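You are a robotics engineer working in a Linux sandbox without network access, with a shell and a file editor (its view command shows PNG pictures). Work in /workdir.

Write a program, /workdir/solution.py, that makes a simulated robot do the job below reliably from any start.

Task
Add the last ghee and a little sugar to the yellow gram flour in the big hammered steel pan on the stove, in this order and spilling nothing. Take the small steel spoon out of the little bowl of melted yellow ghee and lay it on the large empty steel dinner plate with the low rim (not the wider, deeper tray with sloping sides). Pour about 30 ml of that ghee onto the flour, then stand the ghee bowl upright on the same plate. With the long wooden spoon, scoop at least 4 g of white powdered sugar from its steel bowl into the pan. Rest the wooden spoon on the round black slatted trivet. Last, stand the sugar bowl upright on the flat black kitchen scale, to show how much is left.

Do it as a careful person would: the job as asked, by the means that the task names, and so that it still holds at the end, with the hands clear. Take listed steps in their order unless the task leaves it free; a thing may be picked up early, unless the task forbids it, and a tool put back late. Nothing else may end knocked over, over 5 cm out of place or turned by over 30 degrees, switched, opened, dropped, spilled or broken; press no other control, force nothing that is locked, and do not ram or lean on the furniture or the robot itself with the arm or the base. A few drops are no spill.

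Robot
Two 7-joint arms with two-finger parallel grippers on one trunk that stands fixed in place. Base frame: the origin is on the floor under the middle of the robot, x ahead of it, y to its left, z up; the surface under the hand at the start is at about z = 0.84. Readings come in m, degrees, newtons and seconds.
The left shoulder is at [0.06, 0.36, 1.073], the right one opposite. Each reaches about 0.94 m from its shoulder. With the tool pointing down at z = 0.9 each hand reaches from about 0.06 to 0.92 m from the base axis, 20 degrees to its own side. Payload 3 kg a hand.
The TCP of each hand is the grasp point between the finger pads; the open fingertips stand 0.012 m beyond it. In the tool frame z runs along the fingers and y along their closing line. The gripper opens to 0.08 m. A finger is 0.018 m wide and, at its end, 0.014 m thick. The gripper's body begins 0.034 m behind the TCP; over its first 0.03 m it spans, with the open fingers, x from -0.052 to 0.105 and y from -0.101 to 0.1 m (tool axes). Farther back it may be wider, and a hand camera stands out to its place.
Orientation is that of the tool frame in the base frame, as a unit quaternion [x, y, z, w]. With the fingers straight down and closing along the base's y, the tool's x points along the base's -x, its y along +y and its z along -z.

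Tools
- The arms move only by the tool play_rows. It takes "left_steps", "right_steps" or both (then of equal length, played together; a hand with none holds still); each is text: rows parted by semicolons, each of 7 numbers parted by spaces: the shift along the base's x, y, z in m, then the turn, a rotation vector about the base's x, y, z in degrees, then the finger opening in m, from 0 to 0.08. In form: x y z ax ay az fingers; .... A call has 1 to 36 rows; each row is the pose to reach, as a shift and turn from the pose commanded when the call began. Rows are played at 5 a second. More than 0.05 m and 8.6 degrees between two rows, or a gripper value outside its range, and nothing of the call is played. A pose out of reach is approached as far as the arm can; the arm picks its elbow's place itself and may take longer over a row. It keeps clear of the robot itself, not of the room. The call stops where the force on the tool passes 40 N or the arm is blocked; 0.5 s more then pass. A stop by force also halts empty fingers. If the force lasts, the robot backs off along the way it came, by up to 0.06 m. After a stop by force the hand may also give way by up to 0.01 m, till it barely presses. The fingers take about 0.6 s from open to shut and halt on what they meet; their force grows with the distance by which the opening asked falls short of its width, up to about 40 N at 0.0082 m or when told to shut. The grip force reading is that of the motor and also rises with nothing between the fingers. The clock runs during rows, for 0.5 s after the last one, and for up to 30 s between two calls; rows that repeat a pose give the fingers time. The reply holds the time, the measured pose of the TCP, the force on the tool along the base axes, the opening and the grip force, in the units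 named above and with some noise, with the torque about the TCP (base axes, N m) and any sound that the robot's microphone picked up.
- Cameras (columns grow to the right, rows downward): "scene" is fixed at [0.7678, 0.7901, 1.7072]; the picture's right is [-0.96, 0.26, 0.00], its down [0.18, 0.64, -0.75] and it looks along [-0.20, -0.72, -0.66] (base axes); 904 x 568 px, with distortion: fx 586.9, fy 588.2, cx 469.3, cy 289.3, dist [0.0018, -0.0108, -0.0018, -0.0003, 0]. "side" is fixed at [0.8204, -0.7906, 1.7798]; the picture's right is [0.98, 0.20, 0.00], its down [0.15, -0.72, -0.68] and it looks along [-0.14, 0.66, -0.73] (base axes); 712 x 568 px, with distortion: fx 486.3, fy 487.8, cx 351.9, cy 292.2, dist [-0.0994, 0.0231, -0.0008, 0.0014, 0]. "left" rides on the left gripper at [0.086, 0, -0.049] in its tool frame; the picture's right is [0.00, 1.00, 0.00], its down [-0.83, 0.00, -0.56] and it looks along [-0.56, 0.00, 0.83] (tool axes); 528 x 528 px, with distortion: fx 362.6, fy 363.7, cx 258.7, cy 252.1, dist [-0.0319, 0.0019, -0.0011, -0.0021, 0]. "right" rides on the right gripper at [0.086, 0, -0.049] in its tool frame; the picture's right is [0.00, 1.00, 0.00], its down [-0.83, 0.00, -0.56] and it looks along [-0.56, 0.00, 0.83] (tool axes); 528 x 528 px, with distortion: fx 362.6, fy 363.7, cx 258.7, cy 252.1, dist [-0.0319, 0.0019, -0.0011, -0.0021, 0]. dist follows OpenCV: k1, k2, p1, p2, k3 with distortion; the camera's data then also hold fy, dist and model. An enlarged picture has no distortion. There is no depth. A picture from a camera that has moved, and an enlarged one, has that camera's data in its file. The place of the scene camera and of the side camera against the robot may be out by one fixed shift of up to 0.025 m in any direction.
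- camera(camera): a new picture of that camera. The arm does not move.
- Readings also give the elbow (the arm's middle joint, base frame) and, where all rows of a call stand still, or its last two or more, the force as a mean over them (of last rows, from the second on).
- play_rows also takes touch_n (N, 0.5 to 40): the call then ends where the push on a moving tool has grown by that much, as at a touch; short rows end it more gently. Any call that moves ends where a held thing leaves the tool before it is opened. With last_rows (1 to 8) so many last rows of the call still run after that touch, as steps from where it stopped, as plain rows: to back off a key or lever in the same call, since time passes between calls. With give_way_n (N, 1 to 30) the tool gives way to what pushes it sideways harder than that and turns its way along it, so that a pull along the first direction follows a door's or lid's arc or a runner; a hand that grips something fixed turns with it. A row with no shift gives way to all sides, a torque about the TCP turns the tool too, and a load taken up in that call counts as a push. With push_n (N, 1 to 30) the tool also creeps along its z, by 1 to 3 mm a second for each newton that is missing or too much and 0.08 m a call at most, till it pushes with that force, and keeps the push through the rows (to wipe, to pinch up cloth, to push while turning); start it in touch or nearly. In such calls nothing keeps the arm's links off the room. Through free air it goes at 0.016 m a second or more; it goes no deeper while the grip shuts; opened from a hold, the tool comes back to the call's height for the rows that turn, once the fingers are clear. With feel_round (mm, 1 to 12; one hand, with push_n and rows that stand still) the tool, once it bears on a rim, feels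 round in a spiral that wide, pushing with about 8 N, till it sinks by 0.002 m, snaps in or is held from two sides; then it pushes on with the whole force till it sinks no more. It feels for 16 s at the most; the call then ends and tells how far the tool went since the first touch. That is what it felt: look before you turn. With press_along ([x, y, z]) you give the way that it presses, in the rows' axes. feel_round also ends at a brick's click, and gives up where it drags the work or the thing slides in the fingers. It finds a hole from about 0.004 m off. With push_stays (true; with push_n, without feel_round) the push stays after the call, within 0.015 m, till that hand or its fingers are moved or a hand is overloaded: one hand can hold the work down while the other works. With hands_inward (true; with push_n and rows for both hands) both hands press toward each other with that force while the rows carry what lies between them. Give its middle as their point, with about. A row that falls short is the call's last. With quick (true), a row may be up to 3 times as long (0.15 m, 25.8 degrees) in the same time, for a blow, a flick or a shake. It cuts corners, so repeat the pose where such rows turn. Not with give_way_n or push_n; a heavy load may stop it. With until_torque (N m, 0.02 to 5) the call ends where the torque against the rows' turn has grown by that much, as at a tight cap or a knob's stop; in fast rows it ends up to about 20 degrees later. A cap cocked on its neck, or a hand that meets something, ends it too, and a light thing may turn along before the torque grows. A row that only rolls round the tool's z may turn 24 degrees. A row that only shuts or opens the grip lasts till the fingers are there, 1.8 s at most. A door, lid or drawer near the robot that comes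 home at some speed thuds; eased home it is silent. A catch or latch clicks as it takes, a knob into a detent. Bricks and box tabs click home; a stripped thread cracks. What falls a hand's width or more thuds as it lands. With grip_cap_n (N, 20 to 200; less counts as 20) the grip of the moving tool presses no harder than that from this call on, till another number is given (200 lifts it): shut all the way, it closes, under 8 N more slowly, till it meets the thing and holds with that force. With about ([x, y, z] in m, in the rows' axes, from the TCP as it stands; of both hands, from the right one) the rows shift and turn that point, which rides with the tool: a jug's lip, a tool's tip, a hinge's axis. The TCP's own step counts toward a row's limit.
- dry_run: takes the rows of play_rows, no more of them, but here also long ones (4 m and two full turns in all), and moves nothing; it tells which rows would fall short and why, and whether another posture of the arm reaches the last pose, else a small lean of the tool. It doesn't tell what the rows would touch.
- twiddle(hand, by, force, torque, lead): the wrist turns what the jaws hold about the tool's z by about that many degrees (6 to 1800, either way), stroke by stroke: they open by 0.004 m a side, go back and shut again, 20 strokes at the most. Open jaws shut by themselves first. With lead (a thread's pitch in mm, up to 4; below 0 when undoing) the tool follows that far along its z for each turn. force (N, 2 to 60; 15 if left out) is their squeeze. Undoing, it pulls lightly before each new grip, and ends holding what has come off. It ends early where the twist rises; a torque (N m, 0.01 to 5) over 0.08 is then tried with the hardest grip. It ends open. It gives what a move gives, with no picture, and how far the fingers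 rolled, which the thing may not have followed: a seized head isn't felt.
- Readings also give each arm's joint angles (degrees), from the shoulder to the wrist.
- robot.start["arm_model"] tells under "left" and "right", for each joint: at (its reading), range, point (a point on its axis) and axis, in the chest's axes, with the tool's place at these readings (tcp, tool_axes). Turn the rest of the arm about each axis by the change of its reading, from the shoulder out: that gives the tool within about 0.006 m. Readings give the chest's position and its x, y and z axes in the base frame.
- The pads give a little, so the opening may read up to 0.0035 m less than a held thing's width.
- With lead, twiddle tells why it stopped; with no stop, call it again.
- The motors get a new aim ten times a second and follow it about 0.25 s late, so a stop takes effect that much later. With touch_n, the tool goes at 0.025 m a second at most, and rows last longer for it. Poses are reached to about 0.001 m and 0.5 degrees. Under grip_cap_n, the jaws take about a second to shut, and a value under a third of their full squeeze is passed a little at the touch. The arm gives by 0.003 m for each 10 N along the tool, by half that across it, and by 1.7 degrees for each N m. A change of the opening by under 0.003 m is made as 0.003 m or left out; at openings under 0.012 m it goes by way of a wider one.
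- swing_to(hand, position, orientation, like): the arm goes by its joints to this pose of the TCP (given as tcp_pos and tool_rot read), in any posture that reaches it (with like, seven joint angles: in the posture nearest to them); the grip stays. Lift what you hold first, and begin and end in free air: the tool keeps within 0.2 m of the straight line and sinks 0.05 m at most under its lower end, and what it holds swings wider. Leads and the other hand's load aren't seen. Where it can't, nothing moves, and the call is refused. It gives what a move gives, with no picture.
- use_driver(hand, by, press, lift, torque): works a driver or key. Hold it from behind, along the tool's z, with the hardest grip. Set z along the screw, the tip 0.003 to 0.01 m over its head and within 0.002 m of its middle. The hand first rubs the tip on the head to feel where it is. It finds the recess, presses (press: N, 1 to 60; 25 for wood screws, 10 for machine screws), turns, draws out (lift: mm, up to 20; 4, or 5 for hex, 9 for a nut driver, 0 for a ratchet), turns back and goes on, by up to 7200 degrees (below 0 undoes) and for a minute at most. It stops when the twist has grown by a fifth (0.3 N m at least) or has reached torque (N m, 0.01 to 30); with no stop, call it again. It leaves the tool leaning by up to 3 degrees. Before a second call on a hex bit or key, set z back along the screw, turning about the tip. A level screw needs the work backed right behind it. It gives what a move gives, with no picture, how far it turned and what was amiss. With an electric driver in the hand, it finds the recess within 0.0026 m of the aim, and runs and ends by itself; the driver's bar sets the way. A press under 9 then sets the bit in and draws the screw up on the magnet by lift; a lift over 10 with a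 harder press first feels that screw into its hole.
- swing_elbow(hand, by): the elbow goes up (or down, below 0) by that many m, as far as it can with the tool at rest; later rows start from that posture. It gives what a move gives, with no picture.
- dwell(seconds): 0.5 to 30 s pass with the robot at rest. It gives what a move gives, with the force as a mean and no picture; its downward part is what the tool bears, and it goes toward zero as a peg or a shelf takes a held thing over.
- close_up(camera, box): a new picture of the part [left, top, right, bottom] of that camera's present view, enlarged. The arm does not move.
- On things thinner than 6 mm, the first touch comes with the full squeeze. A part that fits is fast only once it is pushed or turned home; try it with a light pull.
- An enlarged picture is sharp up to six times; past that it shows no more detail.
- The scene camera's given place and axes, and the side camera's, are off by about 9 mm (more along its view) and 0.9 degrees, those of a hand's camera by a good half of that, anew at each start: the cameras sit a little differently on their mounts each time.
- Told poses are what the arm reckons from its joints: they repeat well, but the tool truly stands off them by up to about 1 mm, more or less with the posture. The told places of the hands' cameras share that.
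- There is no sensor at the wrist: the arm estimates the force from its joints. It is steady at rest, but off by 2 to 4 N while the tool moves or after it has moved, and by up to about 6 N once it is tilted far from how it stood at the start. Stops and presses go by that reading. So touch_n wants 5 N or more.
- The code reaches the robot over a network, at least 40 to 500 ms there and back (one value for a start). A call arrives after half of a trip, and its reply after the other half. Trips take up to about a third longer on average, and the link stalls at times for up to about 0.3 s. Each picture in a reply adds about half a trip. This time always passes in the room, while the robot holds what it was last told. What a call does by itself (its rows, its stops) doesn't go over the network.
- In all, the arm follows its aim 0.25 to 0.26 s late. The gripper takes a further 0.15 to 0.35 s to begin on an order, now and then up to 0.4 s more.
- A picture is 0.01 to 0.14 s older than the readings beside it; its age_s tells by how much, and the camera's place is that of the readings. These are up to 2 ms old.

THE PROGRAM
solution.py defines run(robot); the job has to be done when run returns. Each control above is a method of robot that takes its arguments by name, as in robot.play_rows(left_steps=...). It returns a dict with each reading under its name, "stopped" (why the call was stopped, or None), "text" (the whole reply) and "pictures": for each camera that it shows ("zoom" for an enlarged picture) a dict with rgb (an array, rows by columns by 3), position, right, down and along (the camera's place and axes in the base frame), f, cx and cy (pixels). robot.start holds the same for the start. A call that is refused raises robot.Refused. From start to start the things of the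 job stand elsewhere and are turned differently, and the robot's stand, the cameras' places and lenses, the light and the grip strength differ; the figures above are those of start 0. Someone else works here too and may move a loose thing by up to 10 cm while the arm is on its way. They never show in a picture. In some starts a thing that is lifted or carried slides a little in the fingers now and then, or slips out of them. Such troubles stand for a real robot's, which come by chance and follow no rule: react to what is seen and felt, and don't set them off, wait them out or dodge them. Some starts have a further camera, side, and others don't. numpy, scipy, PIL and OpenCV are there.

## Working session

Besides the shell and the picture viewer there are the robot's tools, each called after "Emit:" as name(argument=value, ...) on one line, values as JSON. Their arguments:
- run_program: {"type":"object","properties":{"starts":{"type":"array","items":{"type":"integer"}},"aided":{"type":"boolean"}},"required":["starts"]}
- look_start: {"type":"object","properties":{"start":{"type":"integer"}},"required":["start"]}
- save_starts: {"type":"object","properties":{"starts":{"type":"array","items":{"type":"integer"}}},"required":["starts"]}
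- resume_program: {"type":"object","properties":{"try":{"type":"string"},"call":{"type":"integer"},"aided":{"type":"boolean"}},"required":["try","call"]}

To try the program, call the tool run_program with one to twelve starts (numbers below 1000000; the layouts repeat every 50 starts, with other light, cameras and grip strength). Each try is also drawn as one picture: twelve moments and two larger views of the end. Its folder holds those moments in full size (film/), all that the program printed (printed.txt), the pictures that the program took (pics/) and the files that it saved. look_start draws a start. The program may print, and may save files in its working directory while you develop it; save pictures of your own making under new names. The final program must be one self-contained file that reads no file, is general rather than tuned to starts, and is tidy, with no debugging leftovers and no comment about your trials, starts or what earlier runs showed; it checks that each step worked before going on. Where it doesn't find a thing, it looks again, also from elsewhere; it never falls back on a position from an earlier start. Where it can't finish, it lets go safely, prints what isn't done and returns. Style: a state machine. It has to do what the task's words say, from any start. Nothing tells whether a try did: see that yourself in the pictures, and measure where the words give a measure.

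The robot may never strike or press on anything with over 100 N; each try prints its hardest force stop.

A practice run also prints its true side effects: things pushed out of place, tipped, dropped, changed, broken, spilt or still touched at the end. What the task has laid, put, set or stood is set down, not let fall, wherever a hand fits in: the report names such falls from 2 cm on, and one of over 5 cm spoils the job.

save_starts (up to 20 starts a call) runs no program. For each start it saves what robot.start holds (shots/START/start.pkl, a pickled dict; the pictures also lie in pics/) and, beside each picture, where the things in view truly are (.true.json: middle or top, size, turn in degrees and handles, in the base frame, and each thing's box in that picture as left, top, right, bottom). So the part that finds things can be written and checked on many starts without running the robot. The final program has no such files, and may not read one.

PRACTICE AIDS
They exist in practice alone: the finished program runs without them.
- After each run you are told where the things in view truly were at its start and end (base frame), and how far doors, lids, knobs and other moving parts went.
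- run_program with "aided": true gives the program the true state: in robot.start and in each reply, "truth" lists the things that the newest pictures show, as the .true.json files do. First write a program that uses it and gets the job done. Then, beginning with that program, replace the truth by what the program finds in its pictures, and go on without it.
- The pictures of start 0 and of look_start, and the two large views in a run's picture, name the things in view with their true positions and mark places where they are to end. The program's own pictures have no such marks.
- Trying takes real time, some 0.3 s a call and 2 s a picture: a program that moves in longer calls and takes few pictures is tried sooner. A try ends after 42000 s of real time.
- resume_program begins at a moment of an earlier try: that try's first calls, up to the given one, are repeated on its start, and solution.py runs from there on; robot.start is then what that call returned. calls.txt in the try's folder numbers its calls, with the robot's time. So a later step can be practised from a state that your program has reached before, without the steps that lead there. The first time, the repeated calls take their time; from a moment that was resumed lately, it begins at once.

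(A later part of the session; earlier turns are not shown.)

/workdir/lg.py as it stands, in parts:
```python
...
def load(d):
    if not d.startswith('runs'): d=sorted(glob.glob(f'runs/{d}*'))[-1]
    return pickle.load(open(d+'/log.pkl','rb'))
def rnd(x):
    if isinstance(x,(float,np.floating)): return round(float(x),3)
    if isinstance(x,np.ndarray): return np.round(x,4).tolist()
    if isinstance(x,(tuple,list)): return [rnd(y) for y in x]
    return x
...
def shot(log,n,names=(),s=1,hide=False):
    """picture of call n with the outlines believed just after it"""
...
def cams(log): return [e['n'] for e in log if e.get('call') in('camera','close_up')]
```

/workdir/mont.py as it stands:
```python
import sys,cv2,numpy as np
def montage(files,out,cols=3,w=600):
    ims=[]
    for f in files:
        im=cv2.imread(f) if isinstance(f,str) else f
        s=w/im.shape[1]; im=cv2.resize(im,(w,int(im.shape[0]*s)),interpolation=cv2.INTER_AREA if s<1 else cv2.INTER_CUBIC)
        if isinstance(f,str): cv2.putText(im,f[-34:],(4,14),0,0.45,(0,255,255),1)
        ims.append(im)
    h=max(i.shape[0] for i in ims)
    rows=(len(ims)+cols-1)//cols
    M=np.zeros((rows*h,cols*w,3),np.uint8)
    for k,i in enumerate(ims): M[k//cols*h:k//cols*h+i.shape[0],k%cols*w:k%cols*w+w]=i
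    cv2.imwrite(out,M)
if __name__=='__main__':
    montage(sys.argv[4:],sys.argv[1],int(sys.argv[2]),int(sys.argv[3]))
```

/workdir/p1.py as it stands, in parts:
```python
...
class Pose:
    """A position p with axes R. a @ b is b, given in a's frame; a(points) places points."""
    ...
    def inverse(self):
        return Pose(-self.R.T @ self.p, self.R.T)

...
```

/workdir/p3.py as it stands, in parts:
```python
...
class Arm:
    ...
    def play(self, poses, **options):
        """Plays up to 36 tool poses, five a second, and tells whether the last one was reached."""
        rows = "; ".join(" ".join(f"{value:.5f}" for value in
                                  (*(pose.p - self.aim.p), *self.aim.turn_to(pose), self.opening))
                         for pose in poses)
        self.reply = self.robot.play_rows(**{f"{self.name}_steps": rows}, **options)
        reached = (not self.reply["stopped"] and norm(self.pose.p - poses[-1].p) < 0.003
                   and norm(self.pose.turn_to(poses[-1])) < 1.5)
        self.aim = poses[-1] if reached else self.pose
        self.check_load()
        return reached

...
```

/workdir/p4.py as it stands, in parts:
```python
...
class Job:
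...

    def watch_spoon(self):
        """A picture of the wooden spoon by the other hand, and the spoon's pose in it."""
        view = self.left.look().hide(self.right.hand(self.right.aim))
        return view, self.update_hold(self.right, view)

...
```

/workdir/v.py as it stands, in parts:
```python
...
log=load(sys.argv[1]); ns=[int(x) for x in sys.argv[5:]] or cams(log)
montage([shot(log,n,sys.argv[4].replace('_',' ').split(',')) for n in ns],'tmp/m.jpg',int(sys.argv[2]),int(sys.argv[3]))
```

View /workdir/runs/013_start6/film.png

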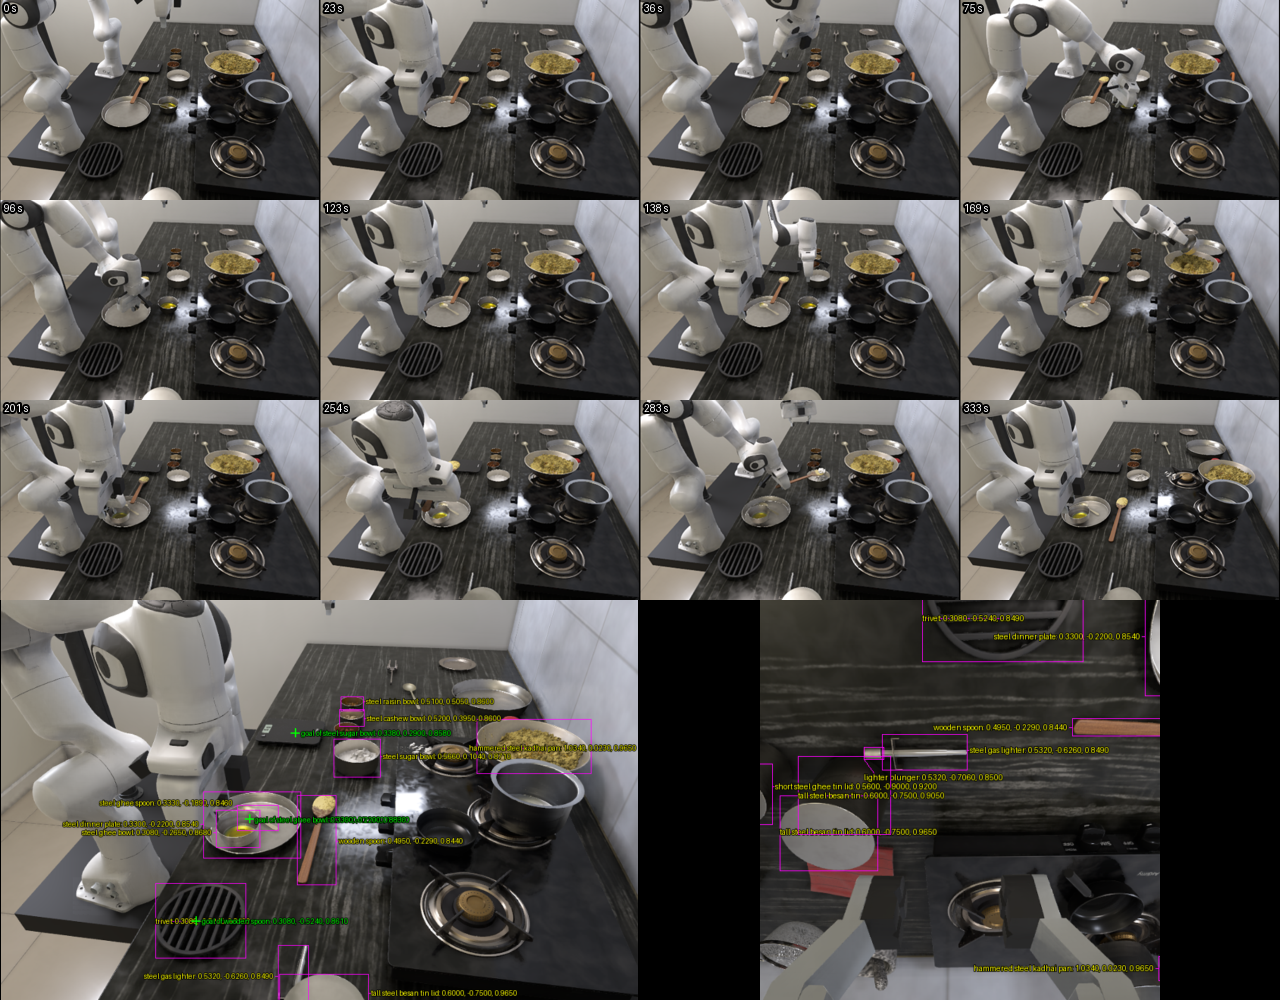

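```bash
cd /workdir && cat > t17.py <<'E'
from lg import *
ims=[]
for s in (6,1,3,5,7,8):
    log=load(f'013_start{s}')
    ns=[e['n'] for e in log if e.get('call')=='camera' and 'watch_spoon' in e['stack']][:4]
    for n in ns:
        im=shot(log,n,['load','pan']); cv2.putText(im,f"s{s}",(4,40),0,.8,(0,255,0),2); ims.append(im)
    print(s,[rnd(e['debug'][2:]) for e in log if 'debug' in e and e['n'] in ns and e['debug'][0]=='hold'])
montage(ims,'tmp/m.jpg',4,430)
E
python3 t17.py
```

```text
6 [[1.103, [-1.3432, 1.8389, -9.655], 3.483], [1.022, [2.1944, 2.0369, 6.16], -4.767], [0.273, [-12.0253, 3.2621, -63.8043], 23.599], [0.283, [-10.1933, 3.4999, -64.6935], 23.465]]
1 [[1.248, [-0.7092, 1.2079, 1.1191], 0.588], [1.12, [0.8681, 0.9763, 4.1409], -3.998], [0.924, [-3.2695, -0.4355, -4.6068], 3.655], [1.14, [-1.6178, 0.3738, 0.8096], -0.845]]
3 [[1.196, [-0.53, 2.2454, 0.4762], 0.242], [1.119, [5.1006, 1.0555, 3.3677], -3.416], [0.684, [4.7249, 0.0089, 2.3023], -2.284], [0.68, [5.4967, 0.3909, 3.814], -1.812]]
5 [[1.231, [-1.7251, 0.1438, -0.3043], 0.23], [0.983, [2.6553, 1.3644, 3.4692], -4.235], [0.984, [-4.1552, -0.836, -5.442], 4.006], [1.025, [0.332, -0.7162, -5.9873], 2.821]]
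7 [[1.348, [-0.1735, 1.3721, 0.6848], 0.018], [1.159, [-1.2156, 0.6816, 0.2953], -1.517], [0.675, [1.8789, 0.4101, 2.4489], -1.839], [0.697, [4.6751, 0.0207, 3.5381], -2.139]]
8 [[1.277, [0.1012, 1.1791, -0.3096], 0.251], [1.079, [2.3126, 0.2653, -0.4853], -0.784], [0.916, [-1.0198, -0.1345, 0.2184], -0.81], [0.765, [-0.6923, 0.4302, 0.5763], -0.789]]
```

View /workdir/tmp/m.jpg

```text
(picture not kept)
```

```bash
cd /workdir && for s in 1 3 4; do echo == $s; python3 lg.py 013_start$s 0 999 d | grep -v "D .* \['\(hold\|still\|plate\|small\|ghee\|sugar\|wooden\|scale\|trivet\|scoop\|pan\)" | cut -c1-260 | sed 's/play_rows //' ; done
```

```text
== 1
34 lay_small_spoon/place/set_down [('right_steps', 10), ('touch_n', 6)] t=91.9 p=[0.4204, -0.1886, 0.8563] F=[1.7, -0.7, 0.5] gap=0.0125 j=[26, 1, -1, 157, 2, 21, -52] STOP stopped in row 9 (right hand): the force on the tool passed its limit at 40 N
   D 34 ['down', 'small spoon', 0.011]
71 stand_ghee_bowl/place/set_down [('left_steps', 10), ('touch_n', 6)] t=180.1 p=[0.3265, -0.0949, 0.8964] F=[-0.7, 0.5, 1.6] gap=0.0023 j=[19, 12, 39, 140, -9, 20, -100] STOP stopped in row 10 (left hand): the force on the tool changed by as much as
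   D 71 ['down', 'ghee bowl', 0.009]
151 rest_wooden_spoon/place/set_down [('right_steps', 10), ('touch_n', 6)] t=391.2 p=[0.3546, -0.5132, 0.8647] F=[1.6, -1.3, -1.5] gap=0.0224 j=[4, 0, -46, 156, 46, 54, -142] STOP stopped in row 9 (right hand): the force on the tool passed its limit 
   D 151 ['down', 'wooden spoon', 0.008]
   D 177 ['down', 'sugar bowl', 0.0]
   D 185 ['down', 'sugar bowl', 0.0]
   D 193 ['down', 'sugar bowl', 0.0]
   D 201 ['down', 'sugar bowl', 0.0]
209 weigh_sugar_bowl/place/set_down [('left_steps', 10), ('touch_n', 6)] t=511.9 p=[0.459, 0.3787, 0.9123] F=[-1.7, 1.0, -2.9] gap=0.003 j=[-6, -6, 4, 151, 3, 41, -105] STOP stopped in row 10 (left hand): the force on the tool changed by as much as w
   D 209 ['down', 'sugar bowl', 0.001]
== 3
34 lay_small_spoon/place/set_down [('right_steps', 10), ('touch_n', 6)] t=94.0 p=[0.4239, -0.2329, 0.8565] F=[-0.5, -0.5, 0.8] gap=0.0119 j=[26, -1, -6, 159, 2, 21, -58] STOP stopped in row 9 (right hand): the force on the tool passed its limit at 40
   D 34 ['down', 'small spoon', 0.011]
71 stand_ghee_bowl/place/set_down [('left_steps', 10), ('touch_n', 6)] t=186.7 p=[0.3296, -0.1486, 0.8797] F=[-1.2, 1.6, -0.4] gap=0.003 j=[24, 22, 36, 130, -24, 21, -87] STOP stopped in row 10 (left hand): the force on the tool changed by as much as
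   D 71 ['down', 'ghee bowl', 0.009]
228 finish/set_down [('right_steps', 10), ('touch_n', 6)] t=610.1 p=[0.5662, -0.2356, 0.8559] F=[-0.5, 0.8, 0.5] gap=0.0224 j=[-11, 18, 22, 132, 10, 33, -85] STOP stopped in row 9 (right hand): the force on the tool changed by as much as was asked; t
   D 228 ['down', 'wooden spoon', 0.01]
== 4
34 lay_small_spoon/place/set_down [('right_steps', 10), ('touch_n', 6)] t=90.4 p=[0.421, -0.1854, 0.8564] F=[0.2, -2.2, 0.4] gap=0.0126 j=[25, 1, 1, 156, 2, 22, -51] STOP stopped in row 9 (right hand): the force on the tool passed its limit at 40 N (
   D 34 ['down', 'small spoon', 0.011]
71 stand_ghee_bowl/place/set_down [('left_steps', 10), ('touch_n', 6)] t=177.3 p=[0.3309, -0.098, 0.8799] F=[-0.5, 0.2, -0.4] gap=0.004 j=[22, 16, 35, 139, -16, 16, -95] STOP stopped in row 10 (left hand): the force on the tool changed by as much as 
   D 71 ['down', 'ghee bowl', 0.009]
   D 124 ['down', 'wooden spoon', 0.0]
   D 132 ['down', 'wooden spoon', 0.0]
   D 140 ['down', 'wooden spoon', 0.0]
   D 148 ['down', 'wooden spoon', 0.0]
   D 156 ['down', 'wooden spoon', 0.0]
164 rest_wooden_spoon/place/set_down [('right_steps', 10), ('touch_n', 6)] t=388.8 p=[0.3646, -0.5372, 0.8566] F=[-0.2, -0.5, -1.9] gap=0.0223 j=[44, -14, -84, 159, 6, 33, -112] STOP stopped in row 10 (right hand): the force on the tool changed by as
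   D 164 ['down', 'wooden spoon', 0.001]
190 weigh_sugar_bowl/place/set_down [('left_steps', 10), ('touch_n', 6)] t=443.9 p=[0.4567, 0.4027, 0.9088] F=[-1.1, -0.4, -3.3] gap=0.0047 j=[-15, -6, 9, 152, 3, 40, -89] STOP stopped in row 10 (left hand): the force on the tool changed by as much a
   D 190 ['down', 'sugar bowl', 0.008]
```

```bash
cd /workdir && echo == 5; python3 lg.py 013_start5 195 222 | cut -c1-200| sed 's/play_rows //'; echo == 8;  python3 lg.py 013_start8 238 262 | cut -c1-230| sed 's/play_rows //'; echo == 2; python3 lg.py 013_start2 135 152 d
```

```text
== 5
195 place/look_past_load/travel [('right_steps', 3)] t=497.2 p=[0.3018, -0.6069, 1.0893] F=[-1.1, -2.6, 1.8] gap=0.0224 j=[-143, 85, 116, 134, -37, 104, -65]
196 camera rest_wooden_spoon/place/look_past_load [('camera', 'right')]
   D 196 ['trivet', 1.28, 0.6]
197 place/set_down/travel [('right_steps', 9)] t=500.1 p=[0.2194, -0.5832, 0.9995] F=[-0.5, -1.1, 0.2] gap=0.0224 j=[-164, 92, 108, 151, -44, 104, -73]
198 place/set_down/travel [('right_steps', 6)] t=501.4 p=[0.2213, -0.5839, 0.9547] F=[-0.4, -2.2, -0.1] gap=0.0224 j=[-164, 99, 101, 152, -53, 106, -72]
199 place/look_past_load/travel [('right_steps', 4)] t=503.0 p=[0.2211, -0.5841, 0.9996] F=[-0.6, -0.6, -0.9] gap=0.0224 j=[-164, 91, 108, 150, -44, 103, -74]
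200 place/look_past_load/travel [('right_steps', 9)] t=505.3 p=[0.302, -0.6076, 1.0898] F=[-2.1, -2.8, 0.5] gap=0.0224 j=[-146, 80, 116, 135, -34, 101, -68]
201 camera rest_wooden_spoon/place/look_past_load [('camera', 'right')]
   D 201 ['trivet', 1.28, 0.92]
202 place/set_down/travel [('right_steps', 9)] t=508.2 p=[0.2194, -0.5835, 0.9995] F=[0.4, -2.3, 1.3] gap=0.0224 j=[-164, 91, 108, 151, -44, 103, -73]
203 place/set_down/travel [('right_steps', 6)] t=509.8 p=[0.2213, -0.5844, 0.9453] F=[0.0, 0.0, -0.1] gap=0.0224 j=[-164, 99, 100, 152, -55, 105, -72]
204 place/set_down/travel [('right_steps', 2)] t=510.6 p=[0.2236, -0.5848, 0.9364] F=[-0.7, -1.0, -0.1] gap=0.0224 j=[-164, 99, 98, 152, -56, 105, -72]
205 back_off [('right_steps', 6)] t=512.3 p=[0.223, -0.5845, 1.0171] F=[0.0, -0.9, 0.4] gap=0.0224 j=[-163, 87, 111, 149, -39, 102, -75]
206 place/look_past_load/travel [('right_steps', 8)] t=514.7 p=[0.3026, -0.6068, 1.0899] F=[-1.1, -1.8, 0.7] gap=0.0224 j=[-147, 79, 116, 135, -33, 100, -70]
207 camera rest_wooden_spoon/place/look_past_load [('camera', 'right')]
   D 207 ['trivet', 1.28, 0.93]
208 place/set_down/travel [('right_steps', 9)] t=517.6 p=[0.2191, -0.5828, 1.0003] F=[-0.4, -1.3, 1.2] gap=0.0224 j=[-164, 92, 108, 151, -44, 104, -73]
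209 place/set_down/travel [('right_steps', 6)] t=518.9 p=[0.2214, -0.5843, 0.9553] F=[-1.5, -1.6, 1.0] gap=0.0224 j=[-164, 99, 101, 152, -53, 106, -72]
210 place/look_past_load/travel [('right_steps', 4)] t=520.5 p=[0.2207, -0.5843, 1.0003] F=[-0.5, -1.1, 0.1] gap=0.0224 j=[-164, 91, 108, 150, -43, 103, -74]
211 place/look_past_load/travel [('right_steps', 9)] t=522.8 p=[0.3023, -0.6071, 1.0895] F=[-0.6, -1.1, 0.1] gap=0.0224 j=[-146, 80, 116, 135, -34, 101, -68]
212 camera rest_wooden_spoon/place/look_past_load [('camera', 'right')]
   D 212 ['trivet', 1.28, 0.6]
213 place/set_down/travel [('right_steps', 9)] t=525.8 p=[0.2198, -0.5828, 0.9999] F=[-0.5, -2.1, 0.7] gap=0.0224 j=[-164, 92, 108, 151, -44, 104, -73]
214 place/set_down/travel [('right_steps', 6)] t=527.1 p=[0.2206, -0.5841, 0.9531] F=[-1.1, -2.0, 1.2] gap=0.0224 j=[-164, 99, 101, 152, -53, 106, -72]
215 place/look_past_load/travel [('right_steps', 4)] t=528.6 p=[0.2208, -0.5841, 1.0004] F=[-1.2, -0.5, -0.1] gap=0.0224 j=[-164, 90, 108, 150, -43, 103, -74]
216 place/look_past_load/travel [('right_steps', 9)] t=531.0 p=[0.3026, -0.6069, 1.0899] F=[-1.1, -0.4, 0.9] gap=0.0224 j=[-146, 80, 116, 135, -34, 101, -69]
217 camera rest_wooden_spoon/place/look_past_load [('camera', 'right')]
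   D 217 ['trivet', 1.28, 0.92]
218 place/set_down/travel [('right_steps', 9)] t=533.9 p=[0.2202, -0.5831, 0.9997] F=[-0.1, -2.4, 0.3] gap=0.0224 j=[-164, 91, 108, 151, -44, 103, -74]
219 place/set_down/travel [('right_steps', 6)] t=535.4 p=[0.2222, -0.5836, 0.9459] F=[-0.4, -2.5, 1.1] gap=0.0224 j=[-164, 99, 100, 152, -54, 105, -72]
220 place/set_down/travel [('right_steps', 2)] t=536.2 p=[0.2219, -0.5844, 0.9419] F=[0.5, -1.4, 0.7] gap=0.0224 j=[-164, 99, 99, 152, -55, 105, -72]
221 back_off [('right_steps', 6)] t=538.0 p=[0.222, -0.5843, 1.0218] F=[-0.4, -2.0, -0.2] gap=0.0224 j=[-164, 87, 112, 149, -39, 102, -75]
222 place/look_past_load/travel [('right_steps', 8)] t=540.3 p=[0.3031, -0.6077, 1.0895] F=[-0.6, -1.4, -0.7] gap=0.0224 j=[-146, 79, 115, 135, -33, 100, -70]
== 8
238 locate/look_at/travel [('right_steps', 6)] t=626.4 p=[0.4785, -0.2823, 1.123] F=[0.2, -0.3, 0.7] gap=0.0799 j=[-14, -24, 22, 133, 10, 72, 7]
239 camera is_in_place/locate/look_at [('camera', 'right')]
   D 239 ['wooden spoon', 1.66, 1.65, 1.65, 1.14, 0.92, 0.92, 0.84]
   D 239 ['trivet', 1.09, 0.28]
240 make_way_for/park/travel [('right_steps', 11)] t=636.0 p=[0.42, -0.5798, 1.1931] F=[0.1, 1.1, -0.9] gap=0.0799 j=[-26, -25, -4, 126, -2, 79, -30]
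241 locate/look_at/travel [('left_steps', 17)] t=640.1 p=[0.5112, 0.1493, 1.0547] F=[-1.3, -0.8, 0.3] gap=0.0797 j=[18, 8, 12, 108, -12, 90, -21]
242 camera take/locate/look_at [('camera', 'left')]
243 locate/look_at/travel [('left_steps', 6)] t=642.2 p=[0.4612, 0.2169, 1.0466] F=[-0.7, -1.4, 1.6] gap=0.0797 j=[15, -18, 5, 142, 1, 59, -35]
244 camera take/locate/look_at [('camera', 'left')]
   D 244 ['sugar bowl', 1.04, 0.44]
245 take/grasp/travel [('left_steps', 27)] t=648.7 p=[0.4962, 0.0971, 0.9991] F=[0.6, -0.9, 1.6] gap=0.0302 j=[28, 0, 4, 129, -6, 54, -145]
246 take/grasp/travel [('left_steps', 3)] t=649.9 p=[0.4966, 0.097, 0.9407] F=[-0.1, -0.2, 1.4] gap=0.0302 j=[28, 6, 4, 132, -7, 46, -143]
247 camera weigh_sugar_bowl/take/grasp [('camera', 'left')]
   D 247 ['still', 'sugar bowl', 1.898]
248 weigh_sugar_bowl/take/grasp [('left_steps', 13), ('touch_n', 6)] t=653.5 p=[0.4969, 0.1014, 0.8907] F=[-0.3, 0.0, 1.8] gap=0.0302 j=[27, 11, 4, 134, -8, 39, -142]
249 weigh_sugar_bowl/take/grasp [('left_steps', 3)] t=655.2 p=[0.4967, 0.1015, 0.8902] F=[-0.4, 0.1, 2.1] gap=0.0029 j=[27, 11, 4, 134, -8, 38, -142]
250 weigh_sugar_bowl/take/grasp [('left_steps', 4)] t=656.7 p=[0.4963, 0.1013, 0.9204] F=[0.1, -0.6, -3.3] gap=0.0029 j=[27, 7, 5, 133, -7, 43, -143]
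251 dwell weigh_sugar_bowl/take/grasp [('seconds', 0.5)] t=657.9 p=[0.42, -0.5796, 1.1931] F=[0.1, 0.0, -1.1] gap=0.0799 j=[-26, -25, -4, 126, -2, 79, -30]
252 camera weigh_sugar_bowl/update_own_hold [('camera', 'left')]
   D 252 ['hold', 'sugar bowl', 0.615, [0.0762, -1.0965, -1.7469], 0.873]
253 place/look_past_load/travel [('left_steps', 6)] t=660.1 p=[0.4964, 0.1015, 1.0] F=[0.3, -0.8, -2.2] gap=0.0029 j=[27, 0, 5, 130, -6, 54, -145]
254 place/look_past_load/travel [('left_steps', 32)] t=666.8 p=[0.2478, 0.3983, 1.1422] F=[-1.3, -0.1, -1.8] gap=0.0029 j=[-3, -70, -5, 158, -5, 95, -87] STOP stopped in row 30 (left hand): the arm was blocked; the comma
255 camera weigh_sugar_bowl/update_own_hold [('camera', 'left')]
   D 255 ['hold', 'sugar bowl', 0.619, [-0.3345, 0.9211, -8.4035], -3.223]
256 place/look_past_load/travel [('left_steps', 3)] t=668.4 p=[0.2408, 0.4365, 1.1409] F=[23.5, 1.2, 5.2] gap=0.0077 j=[-2, -69, -14, 156, -10, 97, -97]
257 place/look_past_load/travel [('left_steps', 2)] t=669.5 p=[0.2399, 0.4382, 1.1412] F=[2.8, 2.8, -1.1] gap=0.0038 j=[-2, -69, -14, 156, -10, 97, -98] STOP stopped in row 2 (left hand): the force on the tool passed its
258 camera weigh_sugar_bowl/update_own_hold [('camera', 'left')]
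   D 258 ['hold', 'sugar bowl', 0.743, [-0.3783, 0.7487, -4.3203], 2.623]
259 place/look_past_load/travel [('left_steps', 2)] t=670.9 p=[0.2405, 0.4236, 1.142] F=[22.5, 3.9, 5.3] gap=0.0055 j=[-1, -70, -10, 157, -10, 97, -95]
260 place/look_past_load/travel [('left_steps', 2)] t=672.0 p=[0.2411, 0.4238, 1.1446] F=[6.4, 3.4, 0.4] gap=0.0038 j=[-1, -70, -10, 157, -10, 97, -96] STOP stopped in row 2 (left hand): the force on the tool passed its 
261 camera weigh_sugar_bowl/update_own_hold [('camera', 'left')]
   D 261 ['hold', 'sugar bowl', 0.724, [0.0035, 0.502, -0.0229], 0.17]
262 place/look_past_load/travel [('left_steps', 1)] t=673.3 p=[0.2408, 0.4247, 1.1428] F=[27.4, 4.2, 6.9] gap=0.0041 j=[-1, -70, -11, 157, -10, 97, -95]
== 2
   D 137 ['sugar bowl', 1.16, 0.42]
   D 140 ['still', 'sugar bowl', 1.813]
   D 145 ['hold', 'sugar bowl', 0.509, [-0.6619, 1.4385, -7.2586], -5.133]
   D 148 ['hold', 'sugar bowl', 0.442, [-0.5088, 0.0601, -1.4101], -0.444]
   D 149 ['hold', 'sugar bowl', 0.443, [-0.5134, -0.0517, -1.1914], -0.234]
   D 150 ['hold', 'sugar bowl', 0.443, [-0.5033, 0.0315, -1.3817], -0.366]
   D 151 ['hold', 'sugar bowl', 0.443, [-0.4748, -0.0114, -1.4226], -0.442]
   D 152 ['hold', 'sugar bowl', 0.444, [-0.4879, -0.0079, -1.4242], -0.448]
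```

```bash
cd /workdir; python3 - <<'E'
import pickle,json
log=pickle.load(open('/workdir/runs/010_start0/log.pkl','rb')) if __import__('os').path.exists('/workdir/runs/010_start0/log.pkl') else pickle.load(open('/workdir/runs/010_start101/log.pkl','rb'))
for t in log[0][1]['truth'][:8]: print(t)
E
ls runs/009*; python3 lg.py 013_start5 100 195 | grep play_rows | grep right_steps | awk '{print $1,$3,$(NF-6),$(NF-5),$(NF-4),$(NF-3),$(NF-2),$(NF-1),$NF}' | cut -c1-110; for s in 2 5 8 3; do python3 lg.py 013_start$s 50 70 d | grep hold; echo; done
```

```text
{'name': 'steel ghee spoon', 'centre': [0.561, -0.07, 0.875], 'size': [0.141, 0.047, 0.01], 'yaw': -140.0, 'tilt': 29, 'foot_top_z': [0.836, 0.914]}
{'name': 'steel dinner plate', 'centre': [0.38, -0.12, 0.854], 'size': [0.246, 0.242, 0.027], 'yaw': -90.0, 'tilt': 0, 'foot_top_z': [0.84, 0.867]}
{'name': 'steel ghee bowl', 'centre': [0.589, -0.053, 0.864], 'size': [0.106, 0.103, 0.048], 'yaw': -90.0, 'tilt': 0, 'foot_top_z': [0.84, 0.888]}
{'name': 'hammered steel kadhai pan', 'centre': [0.9, 0.15, 1.001], 'size': [0.28, 0.28, 0.08], 'yaw': -90.0, 'tilt': 0, 'foot_top_z': [0.961, 1.041]}
{'name': 'wooden spoon', 'centre': [0.397, 0.092, 0.859], 'size': [0.332, 0.062, 0.012], 'yaw': -90.0, 'tilt': 6, 'foot_top_z': [0.836, 0.882]}
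{'name': 'steel sugar bowl', 'centre': [0.659, 0.243, 0.871], 'size': [0.14, 0.136, 0.062], 'yaw': -94.0, 'tilt': 0, 'foot_top_z': [0.84, 0.902]}
{'name': 'trivet', 'centre': [0.419, -0.375, 0.849], 'size': [0.18, 0.18, 0.018], 'yaw': -88.0, 'tilt': 0, 'foot_top_z': [0.84, 0.858]}
{'name': 'kitchen scale pan', 'top': [0.388, 0.39, 0.858], 'size': [0.146, 0.14], 'yaw': -90.0}
calls.txt
film
film.png
log.pkl
pics
printed.txt
solution.py
100 scoop_sugar/travel j=[37, 13, 9, 88, -2, 100, 2]
102 scoop_sugar j=[37, 15, 10, 96, -1, 89, 2]
103 scoop_sugar j=[35, 8, 10, 140, -1, 11, 1]
108 tip_sugar/travel j=[34, -7, 11, 135, 4, 32, -3]
109 tip_sugar/travel j=[27, 8, 5, 110, 2, 47, 0]
111 tip_sugar j=[27, 7, 6, 113, 3, 40, -1]
112 tip_sugar j=[54, 22, -3, 108, -88, 86, 41]
114 tip_sugar j=[29, 7, 4, 113, 4, 40, -2]
116 make_way_for/park/travel j=[19, -29, -13, 142, 9, 48, -30]
117 make_way_for/park/travel j=[7, -38, -38, 133, 0, 69, -58]
124 scoop_sugar/travel j=[15, -33, -3, 136, 3, 75, -26]
125 scoop_sugar/travel j=[28, 12, 18, 90, 1, 96, 3]
127 scoop_sugar j=[28, 13, 18, 99, 0, 85, 3]
128 scoop_sugar j=[25, 9, 20, 142, 7, 6, -6]
133 tip_sugar/travel j=[24, -8, 22, 137, 14, 28, -10]
134 tip_sugar/travel j=[17, 7, 16, 113, 4, 42, -2]
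136 tip_sugar j=[17, 6, 16, 115, 7, 36, -5]
137 tip_sugar j=[42, 20, 10, 110, -91, 85, 41]
139 tip_sugar j=[16, 6, 16, 115, 8, 36, -5]
141 make_way_for/park/travel j=[7, -28, -3, 141, 20, 51, -39]
142 make_way_for/park/travel j=[-5, -31, -30, 130, 10, 74, -66]
149 scoop_sugar/travel j=[5, -31, 4, 134, 10, 78, -30]
150 scoop_sugar/travel j=[20, 13, 26, 90, 2, 96, 5]
152 scoop_sugar j=[19, 10, 26, 104, 2, 79, 3]
153 scoop_sugar j=[9, 10, 39, 144, 24, 0, -23]
158 tip_sugar/travel j=[6, -11, 40, 139, 33, 24, -24]
159 tip_sugar/travel j=[-3, 6, 35, 117, 8, 34, -5]
161 tip_sugar j=[-3, 5, 36, 119, 10, 30, -7]
162 tip_sugar j=[25, 18, 27, 114, -96, 83, 43]
164 tip_sugar j=[-1, 5, 34, 120, 11, 30, -7]
166 make_way_for/park/travel j=[-12, -30, 13, 143, 37, 52, -50]
167 make_way_for/park/travel j=[-24, -26, -17, 130, 23, 77, -76]
174 scoop_sugar/travel j=[-14, -35, 18, 136, 22, 78, -40]
175 scoop_sugar/travel j=[-2, 12, 49, 95, 1, 90, 7]
177 scoop_sugar j=[-4, 13, 51, 105, -2, 78, 7]
178 scoop_sugar j=[-9, 14, 52, 145, 0, -2, -4]
183 tip_sugar/travel j=[-79, 15, 123, 141, -9, 19, 6]
184 tip_sugar/travel j=[-80, -14, 109, 116, 37, 39, -24]
186 tip_sugar j=[-78, -13, 107, 116, 34, 40, -22]
187 tip_sugar j=[-61, -79, 90, 119, -2, 32, 0]
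189 tip_sugar j=[-79, -12, 108, 117, 33, 40, -21]
192 place/look_past_load/travel j=[-76, -10, 104, 115, 29, 42, -18]
193 place/look_past_load/travel j=[-120, 62, 127, 149, -28, 60, -19]
194 place/look_past_load/travel j=[-142, 84, 119, 131, -34, 106, -64]
195 place/look_past_load/travel j=[-143, 85, 116, 134, -37, 104, -65]
   D 54 ['hold', 'ghee bowl', 0.631, [0.0411, -1.3243, -5.4917], -1.677]
   D 58 ['hold', 'ghee bowl', 0.732, [0.3234, 0.3309, -0.5645], -3.565]
   D 65 ['hold', 'ghee bowl', 0.636, [-0.6957, 1.4677, 3.8499], 6.671]
   D 68 ['hold', 'ghee bowl', 0.571, [0.2754, -0.451, -0.291], 0.579]

   D 54 ['hold', 'ghee bowl', 0.584, [-0.2951, -1.5477, -6.1973], -6.616]
   D 58 ['hold', 'ghee bowl', 0.889, [-0.2274, -0.8139, -0.3294], -1.553]
   D 65 ['hold', 'ghee bowl', 0.595, [-0.0094, 0.0082, 0.6007], 0.501]
   D 67 ['hold', 'ghee bowl', 0.584, [0.0646, -0.4819, -0.1139], -0.031]

   D 54 ['hold', 'ghee bowl', 1.538, [-0.0087, -0.4943, -4.3225], 1.231]
   D 58 ['hold', 'ghee bowl', 1.195, [-0.6506, 0.1891, 0.6578], -0.842]
   D 65 ['hold', 'ghee bowl', 1.453, [-0.0709, -0.0109, 0.6586], -0.638]
   D 68 ['hold', 'ghee bowl', 1.395, [-0.3428, -0.0639, -0.9779], 0.506]

   D 54 ['hold', 'ghee bowl', 1.235, [-0.672, 1.1272, 1.5905], -0.985]
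   D 58 ['hold', 'ghee bowl', 1.086, [-0.8133, 1.0592, 1.8622], -1.658]
   D 65 ['hold', 'ghee bowl', 1.214, [-0.3939, 1.5206, 1.3473], -1.059]
   D 68 ['hold', 'ghee bowl', 1.15, [-0.4771, 1.0698, 0.9216], -0.593]
```

```bash
cd /workdir && cat > t17.py <<'E'
from lg import *
ims=[]
for s,ns in ((2,(54,58,145)),(5,(54,58,65)),(8,(54,252,255)),(1,(54,58,171))):
    log=load(f'013_start{s}'); c=cams(log)
    for n in ns:
        n=min(c,key=lambda k:abs(k-n))
        im=shot(log,n,['load'],s=2); cv2.putText(im,f"s{s}",(4,60),0,1.5,(0,255,0),2); ims.append(im[200:])
montage(ims,'tmp/m.jpg',3,600)
E
python3 t17.py
```

```text
(no output)
```

View /workdir/tmp/m.jpg

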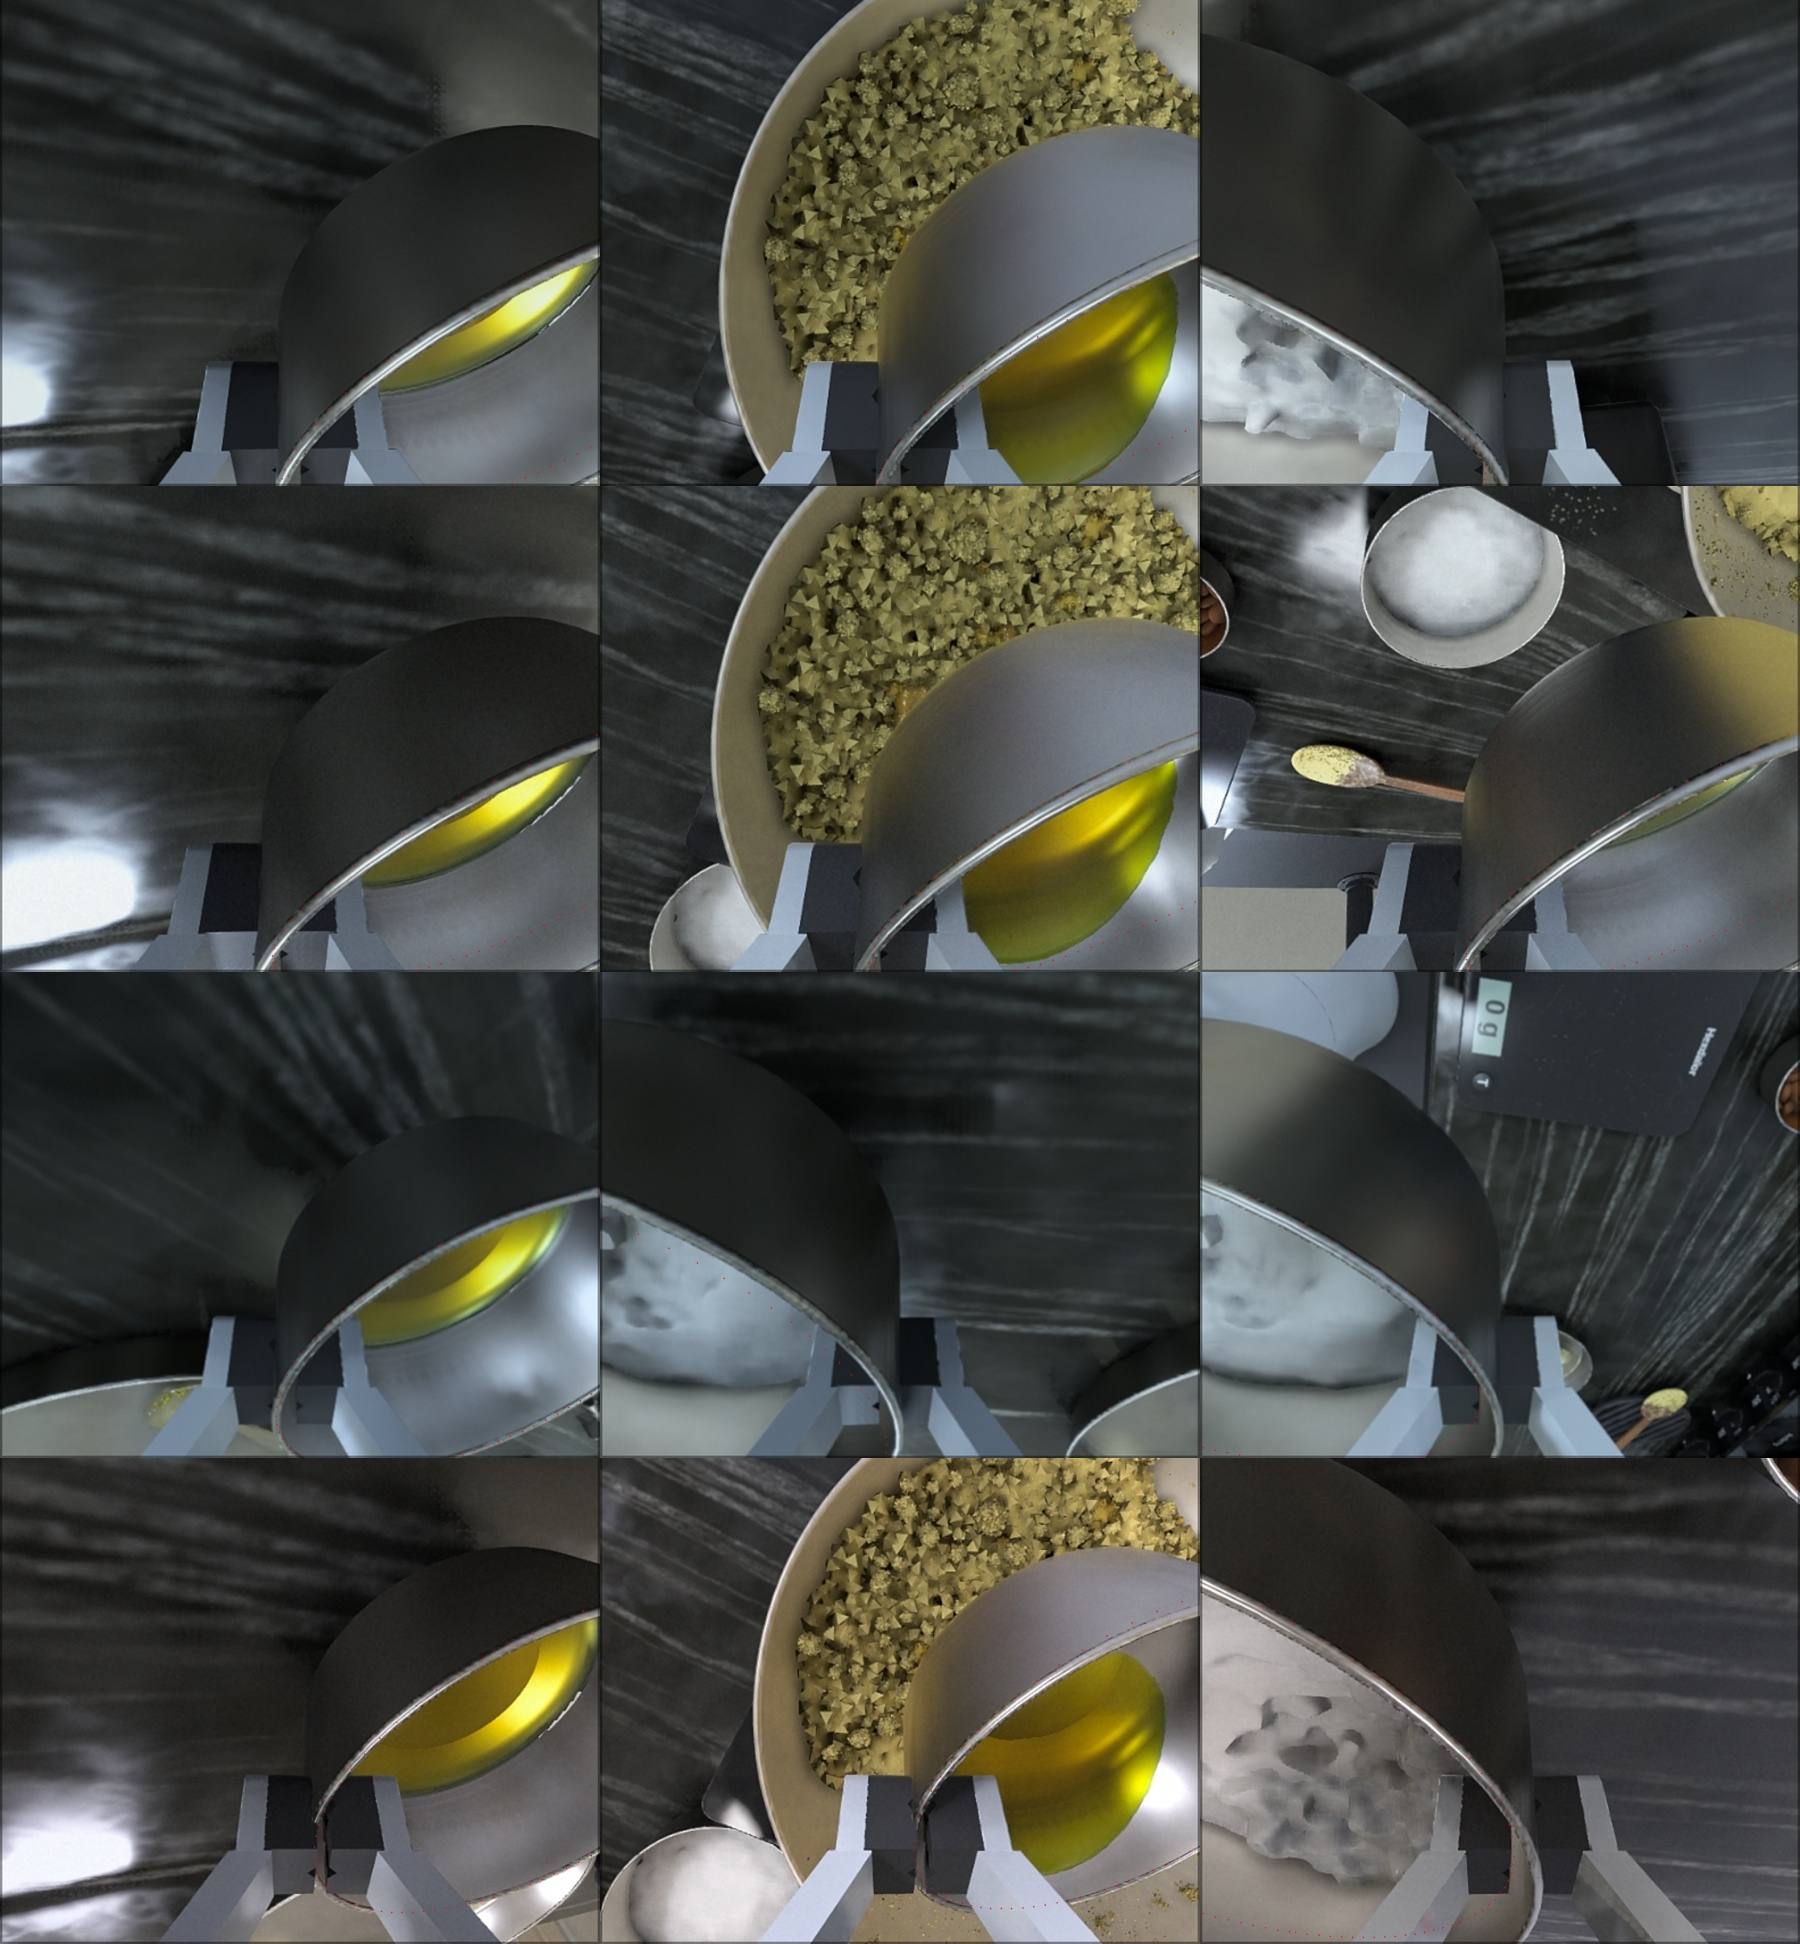

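```bash
cd /workdir && python3 - <<'E'
import pickle,numpy as np,glob
log=pickle.load(open(glob.glob('runs/009*/log.pkl')[0],'rb'))
for e in log[:24]:
    r=e[1] if isinstance(e,tuple) else e
    print(e[0] if isinstance(e,tuple) else '', list(r.get('pictures',{})), [(t['name'][:6],t.get('centre'),t.get('tilt')) for t in r.get('truth',[]) if 'wooden' in t['name']])
st=pickle.load(open('shots/0/start.pkl','rb'))
print([j['range'] for j in st['arm_model']['right']['joints']] if isinstance(st['arm_model']['right'],dict) and 'joints' in st['arm_model']['right'] else st['arm_model']['right'])
from dev import *
for s in range(0,50,3):
    st=pickle.load(open(f'shots/{s}/start.pkl','rb')); o=[]
    for h in('left','right'):
        p=st['pictures'][h]; T=Pose(st[h+'_tcp_pos'],Rotation.from_quat(st[h+'_tool_rot']).as_matrix())
        o+=[p['rgb'].shape[:2],round(p['f']),round(p['cy']),T.inverse()(p['position']).round(3),(T.R.T@p['along']).round(2)]
    print(s,*o)
E
```

```text
w ['zoom'] [('wooden', [0.447, 0.092, 0.859], 6)]
at ['right'] [('wooden', [0.447, 0.092, 0.859], 6)]
up ['right'] [('wooden', [0.441, 0.092, 0.964], 6)]
s ['zoom'] [('wooden', [0.491, 0.095, 1.027], 45)]
s ['zoom'] [('wooden', [0.508, 0.116, 0.971], 44)]
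s ['zoom'] [('wooden', [0.517, 0.125, 0.927], 27)]
s ['zoom'] [('wooden', [0.508, 0.117, 0.916], 8)]
s ['zoom'] [('wooden', [0.506, 0.112, 0.912], 2)]
up ['right'] [('wooden', [0.506, 0.112, 0.912], 2)]
p ['zoom'] [('wooden', [0.796, 0.064, 1.077], 2)]
p ['zoom'] [('wooden', [0.799, 0.062, 1.077], 28)]
p ['zoom'] [('wooden', [0.8, 0.058, 1.079], 48)]
p ['zoom'] [('wooden', [0.802, 0.056, 1.08], 68)]
p ['zoom'] [('wooden', [0.802, 0.056, 1.085], 99)]
p ['zoom'] [('wooden', [0.797, 0.064, 1.078], 2)]
w ['zoom'] [('wooden', [0.543, -0.305, 1.091], 1)]
{'at': [18.43, -7.63, 4.58, 84.43, 0.66, 103.23, 23.18], 'range': [[-164.0, 164.0], [-99.0, 99.0], [-164.0, 164.0], [6.0, 174.0], [-164.0, 164.0], [-33.0, 179.0], [-209.0, 119.0]], 'point': [[0.06, -0.36, 0.0], [0.06, -0.36, 0.0], [0.0202, -0.3733, 0.3132], [0.0954, -0.3412, 0.3241], [0.4217, -0.201, 0.492], [0.4217, -0.201, 0.492], [0.5025, -0.1665, 0.3849]], 'axis': [[0.0, 0.0, 1.0], [-0.3161, 0.9487, 0.0], [-0.126, -0.042, 0.9911], [-0.3902, 0.9207, -0.0106], [0.8955, 0.3822, 0.228], [-0.3926, 0.9197, 0.0006], [-0.0011, 0.0002, -1.0]], 'slides': [False, False, False, False, False, False, False], 'tcp': [0.5024, -0.1665, 0.2849], 'tool_axes': [[-1.0, 0.0011, 0.0011], [0.0011, 1.0, 0.0002], [-0.0011, 0.0002, -1.0]]}
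0 (528, 528) 363 252 [ 0.087 -0.    -0.048] [-0.56 -0.    0.83] (528, 528) 363 252 [ 0.086 -0.001 -0.05 ] [-0.56  0.    0.83]
3 (528, 528) 363 252 [ 0.086 -0.    -0.048] [-0.56  0.    0.83] (528, 528) 363 252 [ 0.086 -0.001 -0.05 ] [-0.56  0.    0.83]
6 (528, 528) 363 252 [ 0.086 -0.001 -0.048] [-0.56 -0.    0.83] (528, 528) 363 252 [ 0.085  0.    -0.05 ] [-0.56 -0.    0.83]
9 (528, 528) 363 252 [ 0.085 -0.    -0.049] [-0.56 -0.    0.83] (528, 528) 363 252 [ 0.086  0.    -0.05 ] [-0.56  0.    0.83]
12 (528, 528) 363 252 [ 0.087  0.    -0.048] [-0.56  0.    0.83] (528, 528) 363 252 [ 0.086 -0.001 -0.05 ] [-0.56  0.    0.83]
15 (528, 528) 363 252 [ 0.087  0.    -0.048] [-0.56  0.    0.83] (528, 528) 363 252 [ 0.086 -0.001 -0.05 ] [-0.56  0.    0.83]
18 (528, 528) 363 252 [ 0.085 -0.001 -0.048] [-0.56 -0.    0.83] (528, 528) 363 252 [ 0.086  0.    -0.05 ] [-0.56 -0.    0.83]
21 (528, 528) 363 252 [ 0.087  0.    -0.048] [-0.56  0.    0.83] (528, 528) 363 252 [ 0.086 -0.    -0.05 ] [-0.56  0.    0.83]
24 (528, 528) 363 252 [ 0.086 -0.    -0.049] [-0.56 -0.    0.83] (528, 528) 363 252 [ 0.086 -0.001 -0.05 ] [-0.56 -0.    0.83]
27 (528, 528) 363 252 [ 0.086 -0.001 -0.049] [-0.56 -0.    0.83] (528, 528) 363 252 [ 0.086 -0.    -0.05 ] [-0.56 -0.    0.83]
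30 (528, 528) 363 252 [ 0.087 -0.    -0.049] [-0.56 -0.    0.83] (528, 528) 363 252 [ 0.086 -0.    -0.05 ] [-0.56 -0.    0.83]
33 (528, 528) 363 252 [ 0.086  0.001 -0.048] [-0.56 -0.    0.83] (528, 528) 363 252 [ 0.086  0.    -0.049] [-0.56 -0.    0.83]
36 (528, 528) 363 252 [ 0.087 -0.    -0.048] [-0.56 -0.    0.83] (528, 528) 363 252 [ 0.086 -0.    -0.05 ] [-0.56 -0.    0.83]
39 (528, 528) 363 252 [ 0.086 -0.001 -0.048] [-0.56  0.    0.83] (528, 528) 363 252 [ 0.086 -0.    -0.05 ] [-0.56  0.    0.83]
42 (528, 528) 363 252 [ 0.087 -0.    -0.049] [-0.56  0.    0.83] (528, 528) 363 252 [ 0.086 -0.    -0.05 ] [-0.56  0.    0.83]
45 (528, 528) 363 252 [ 0.087  0.    -0.049] [-0.56 -0.    0.83] (528, 528) 363 252 [ 0.086 -0.    -0.05 ] [-0.56 -0.    0.83]
48 (528, 528) 363 252 [ 0.087  0.    -0.049] [-0.56 -0.    0.83] (528, 528) 363 252 [ 0.086 -0.001 -0.05 ] [-0.56  0.    0.83]
```

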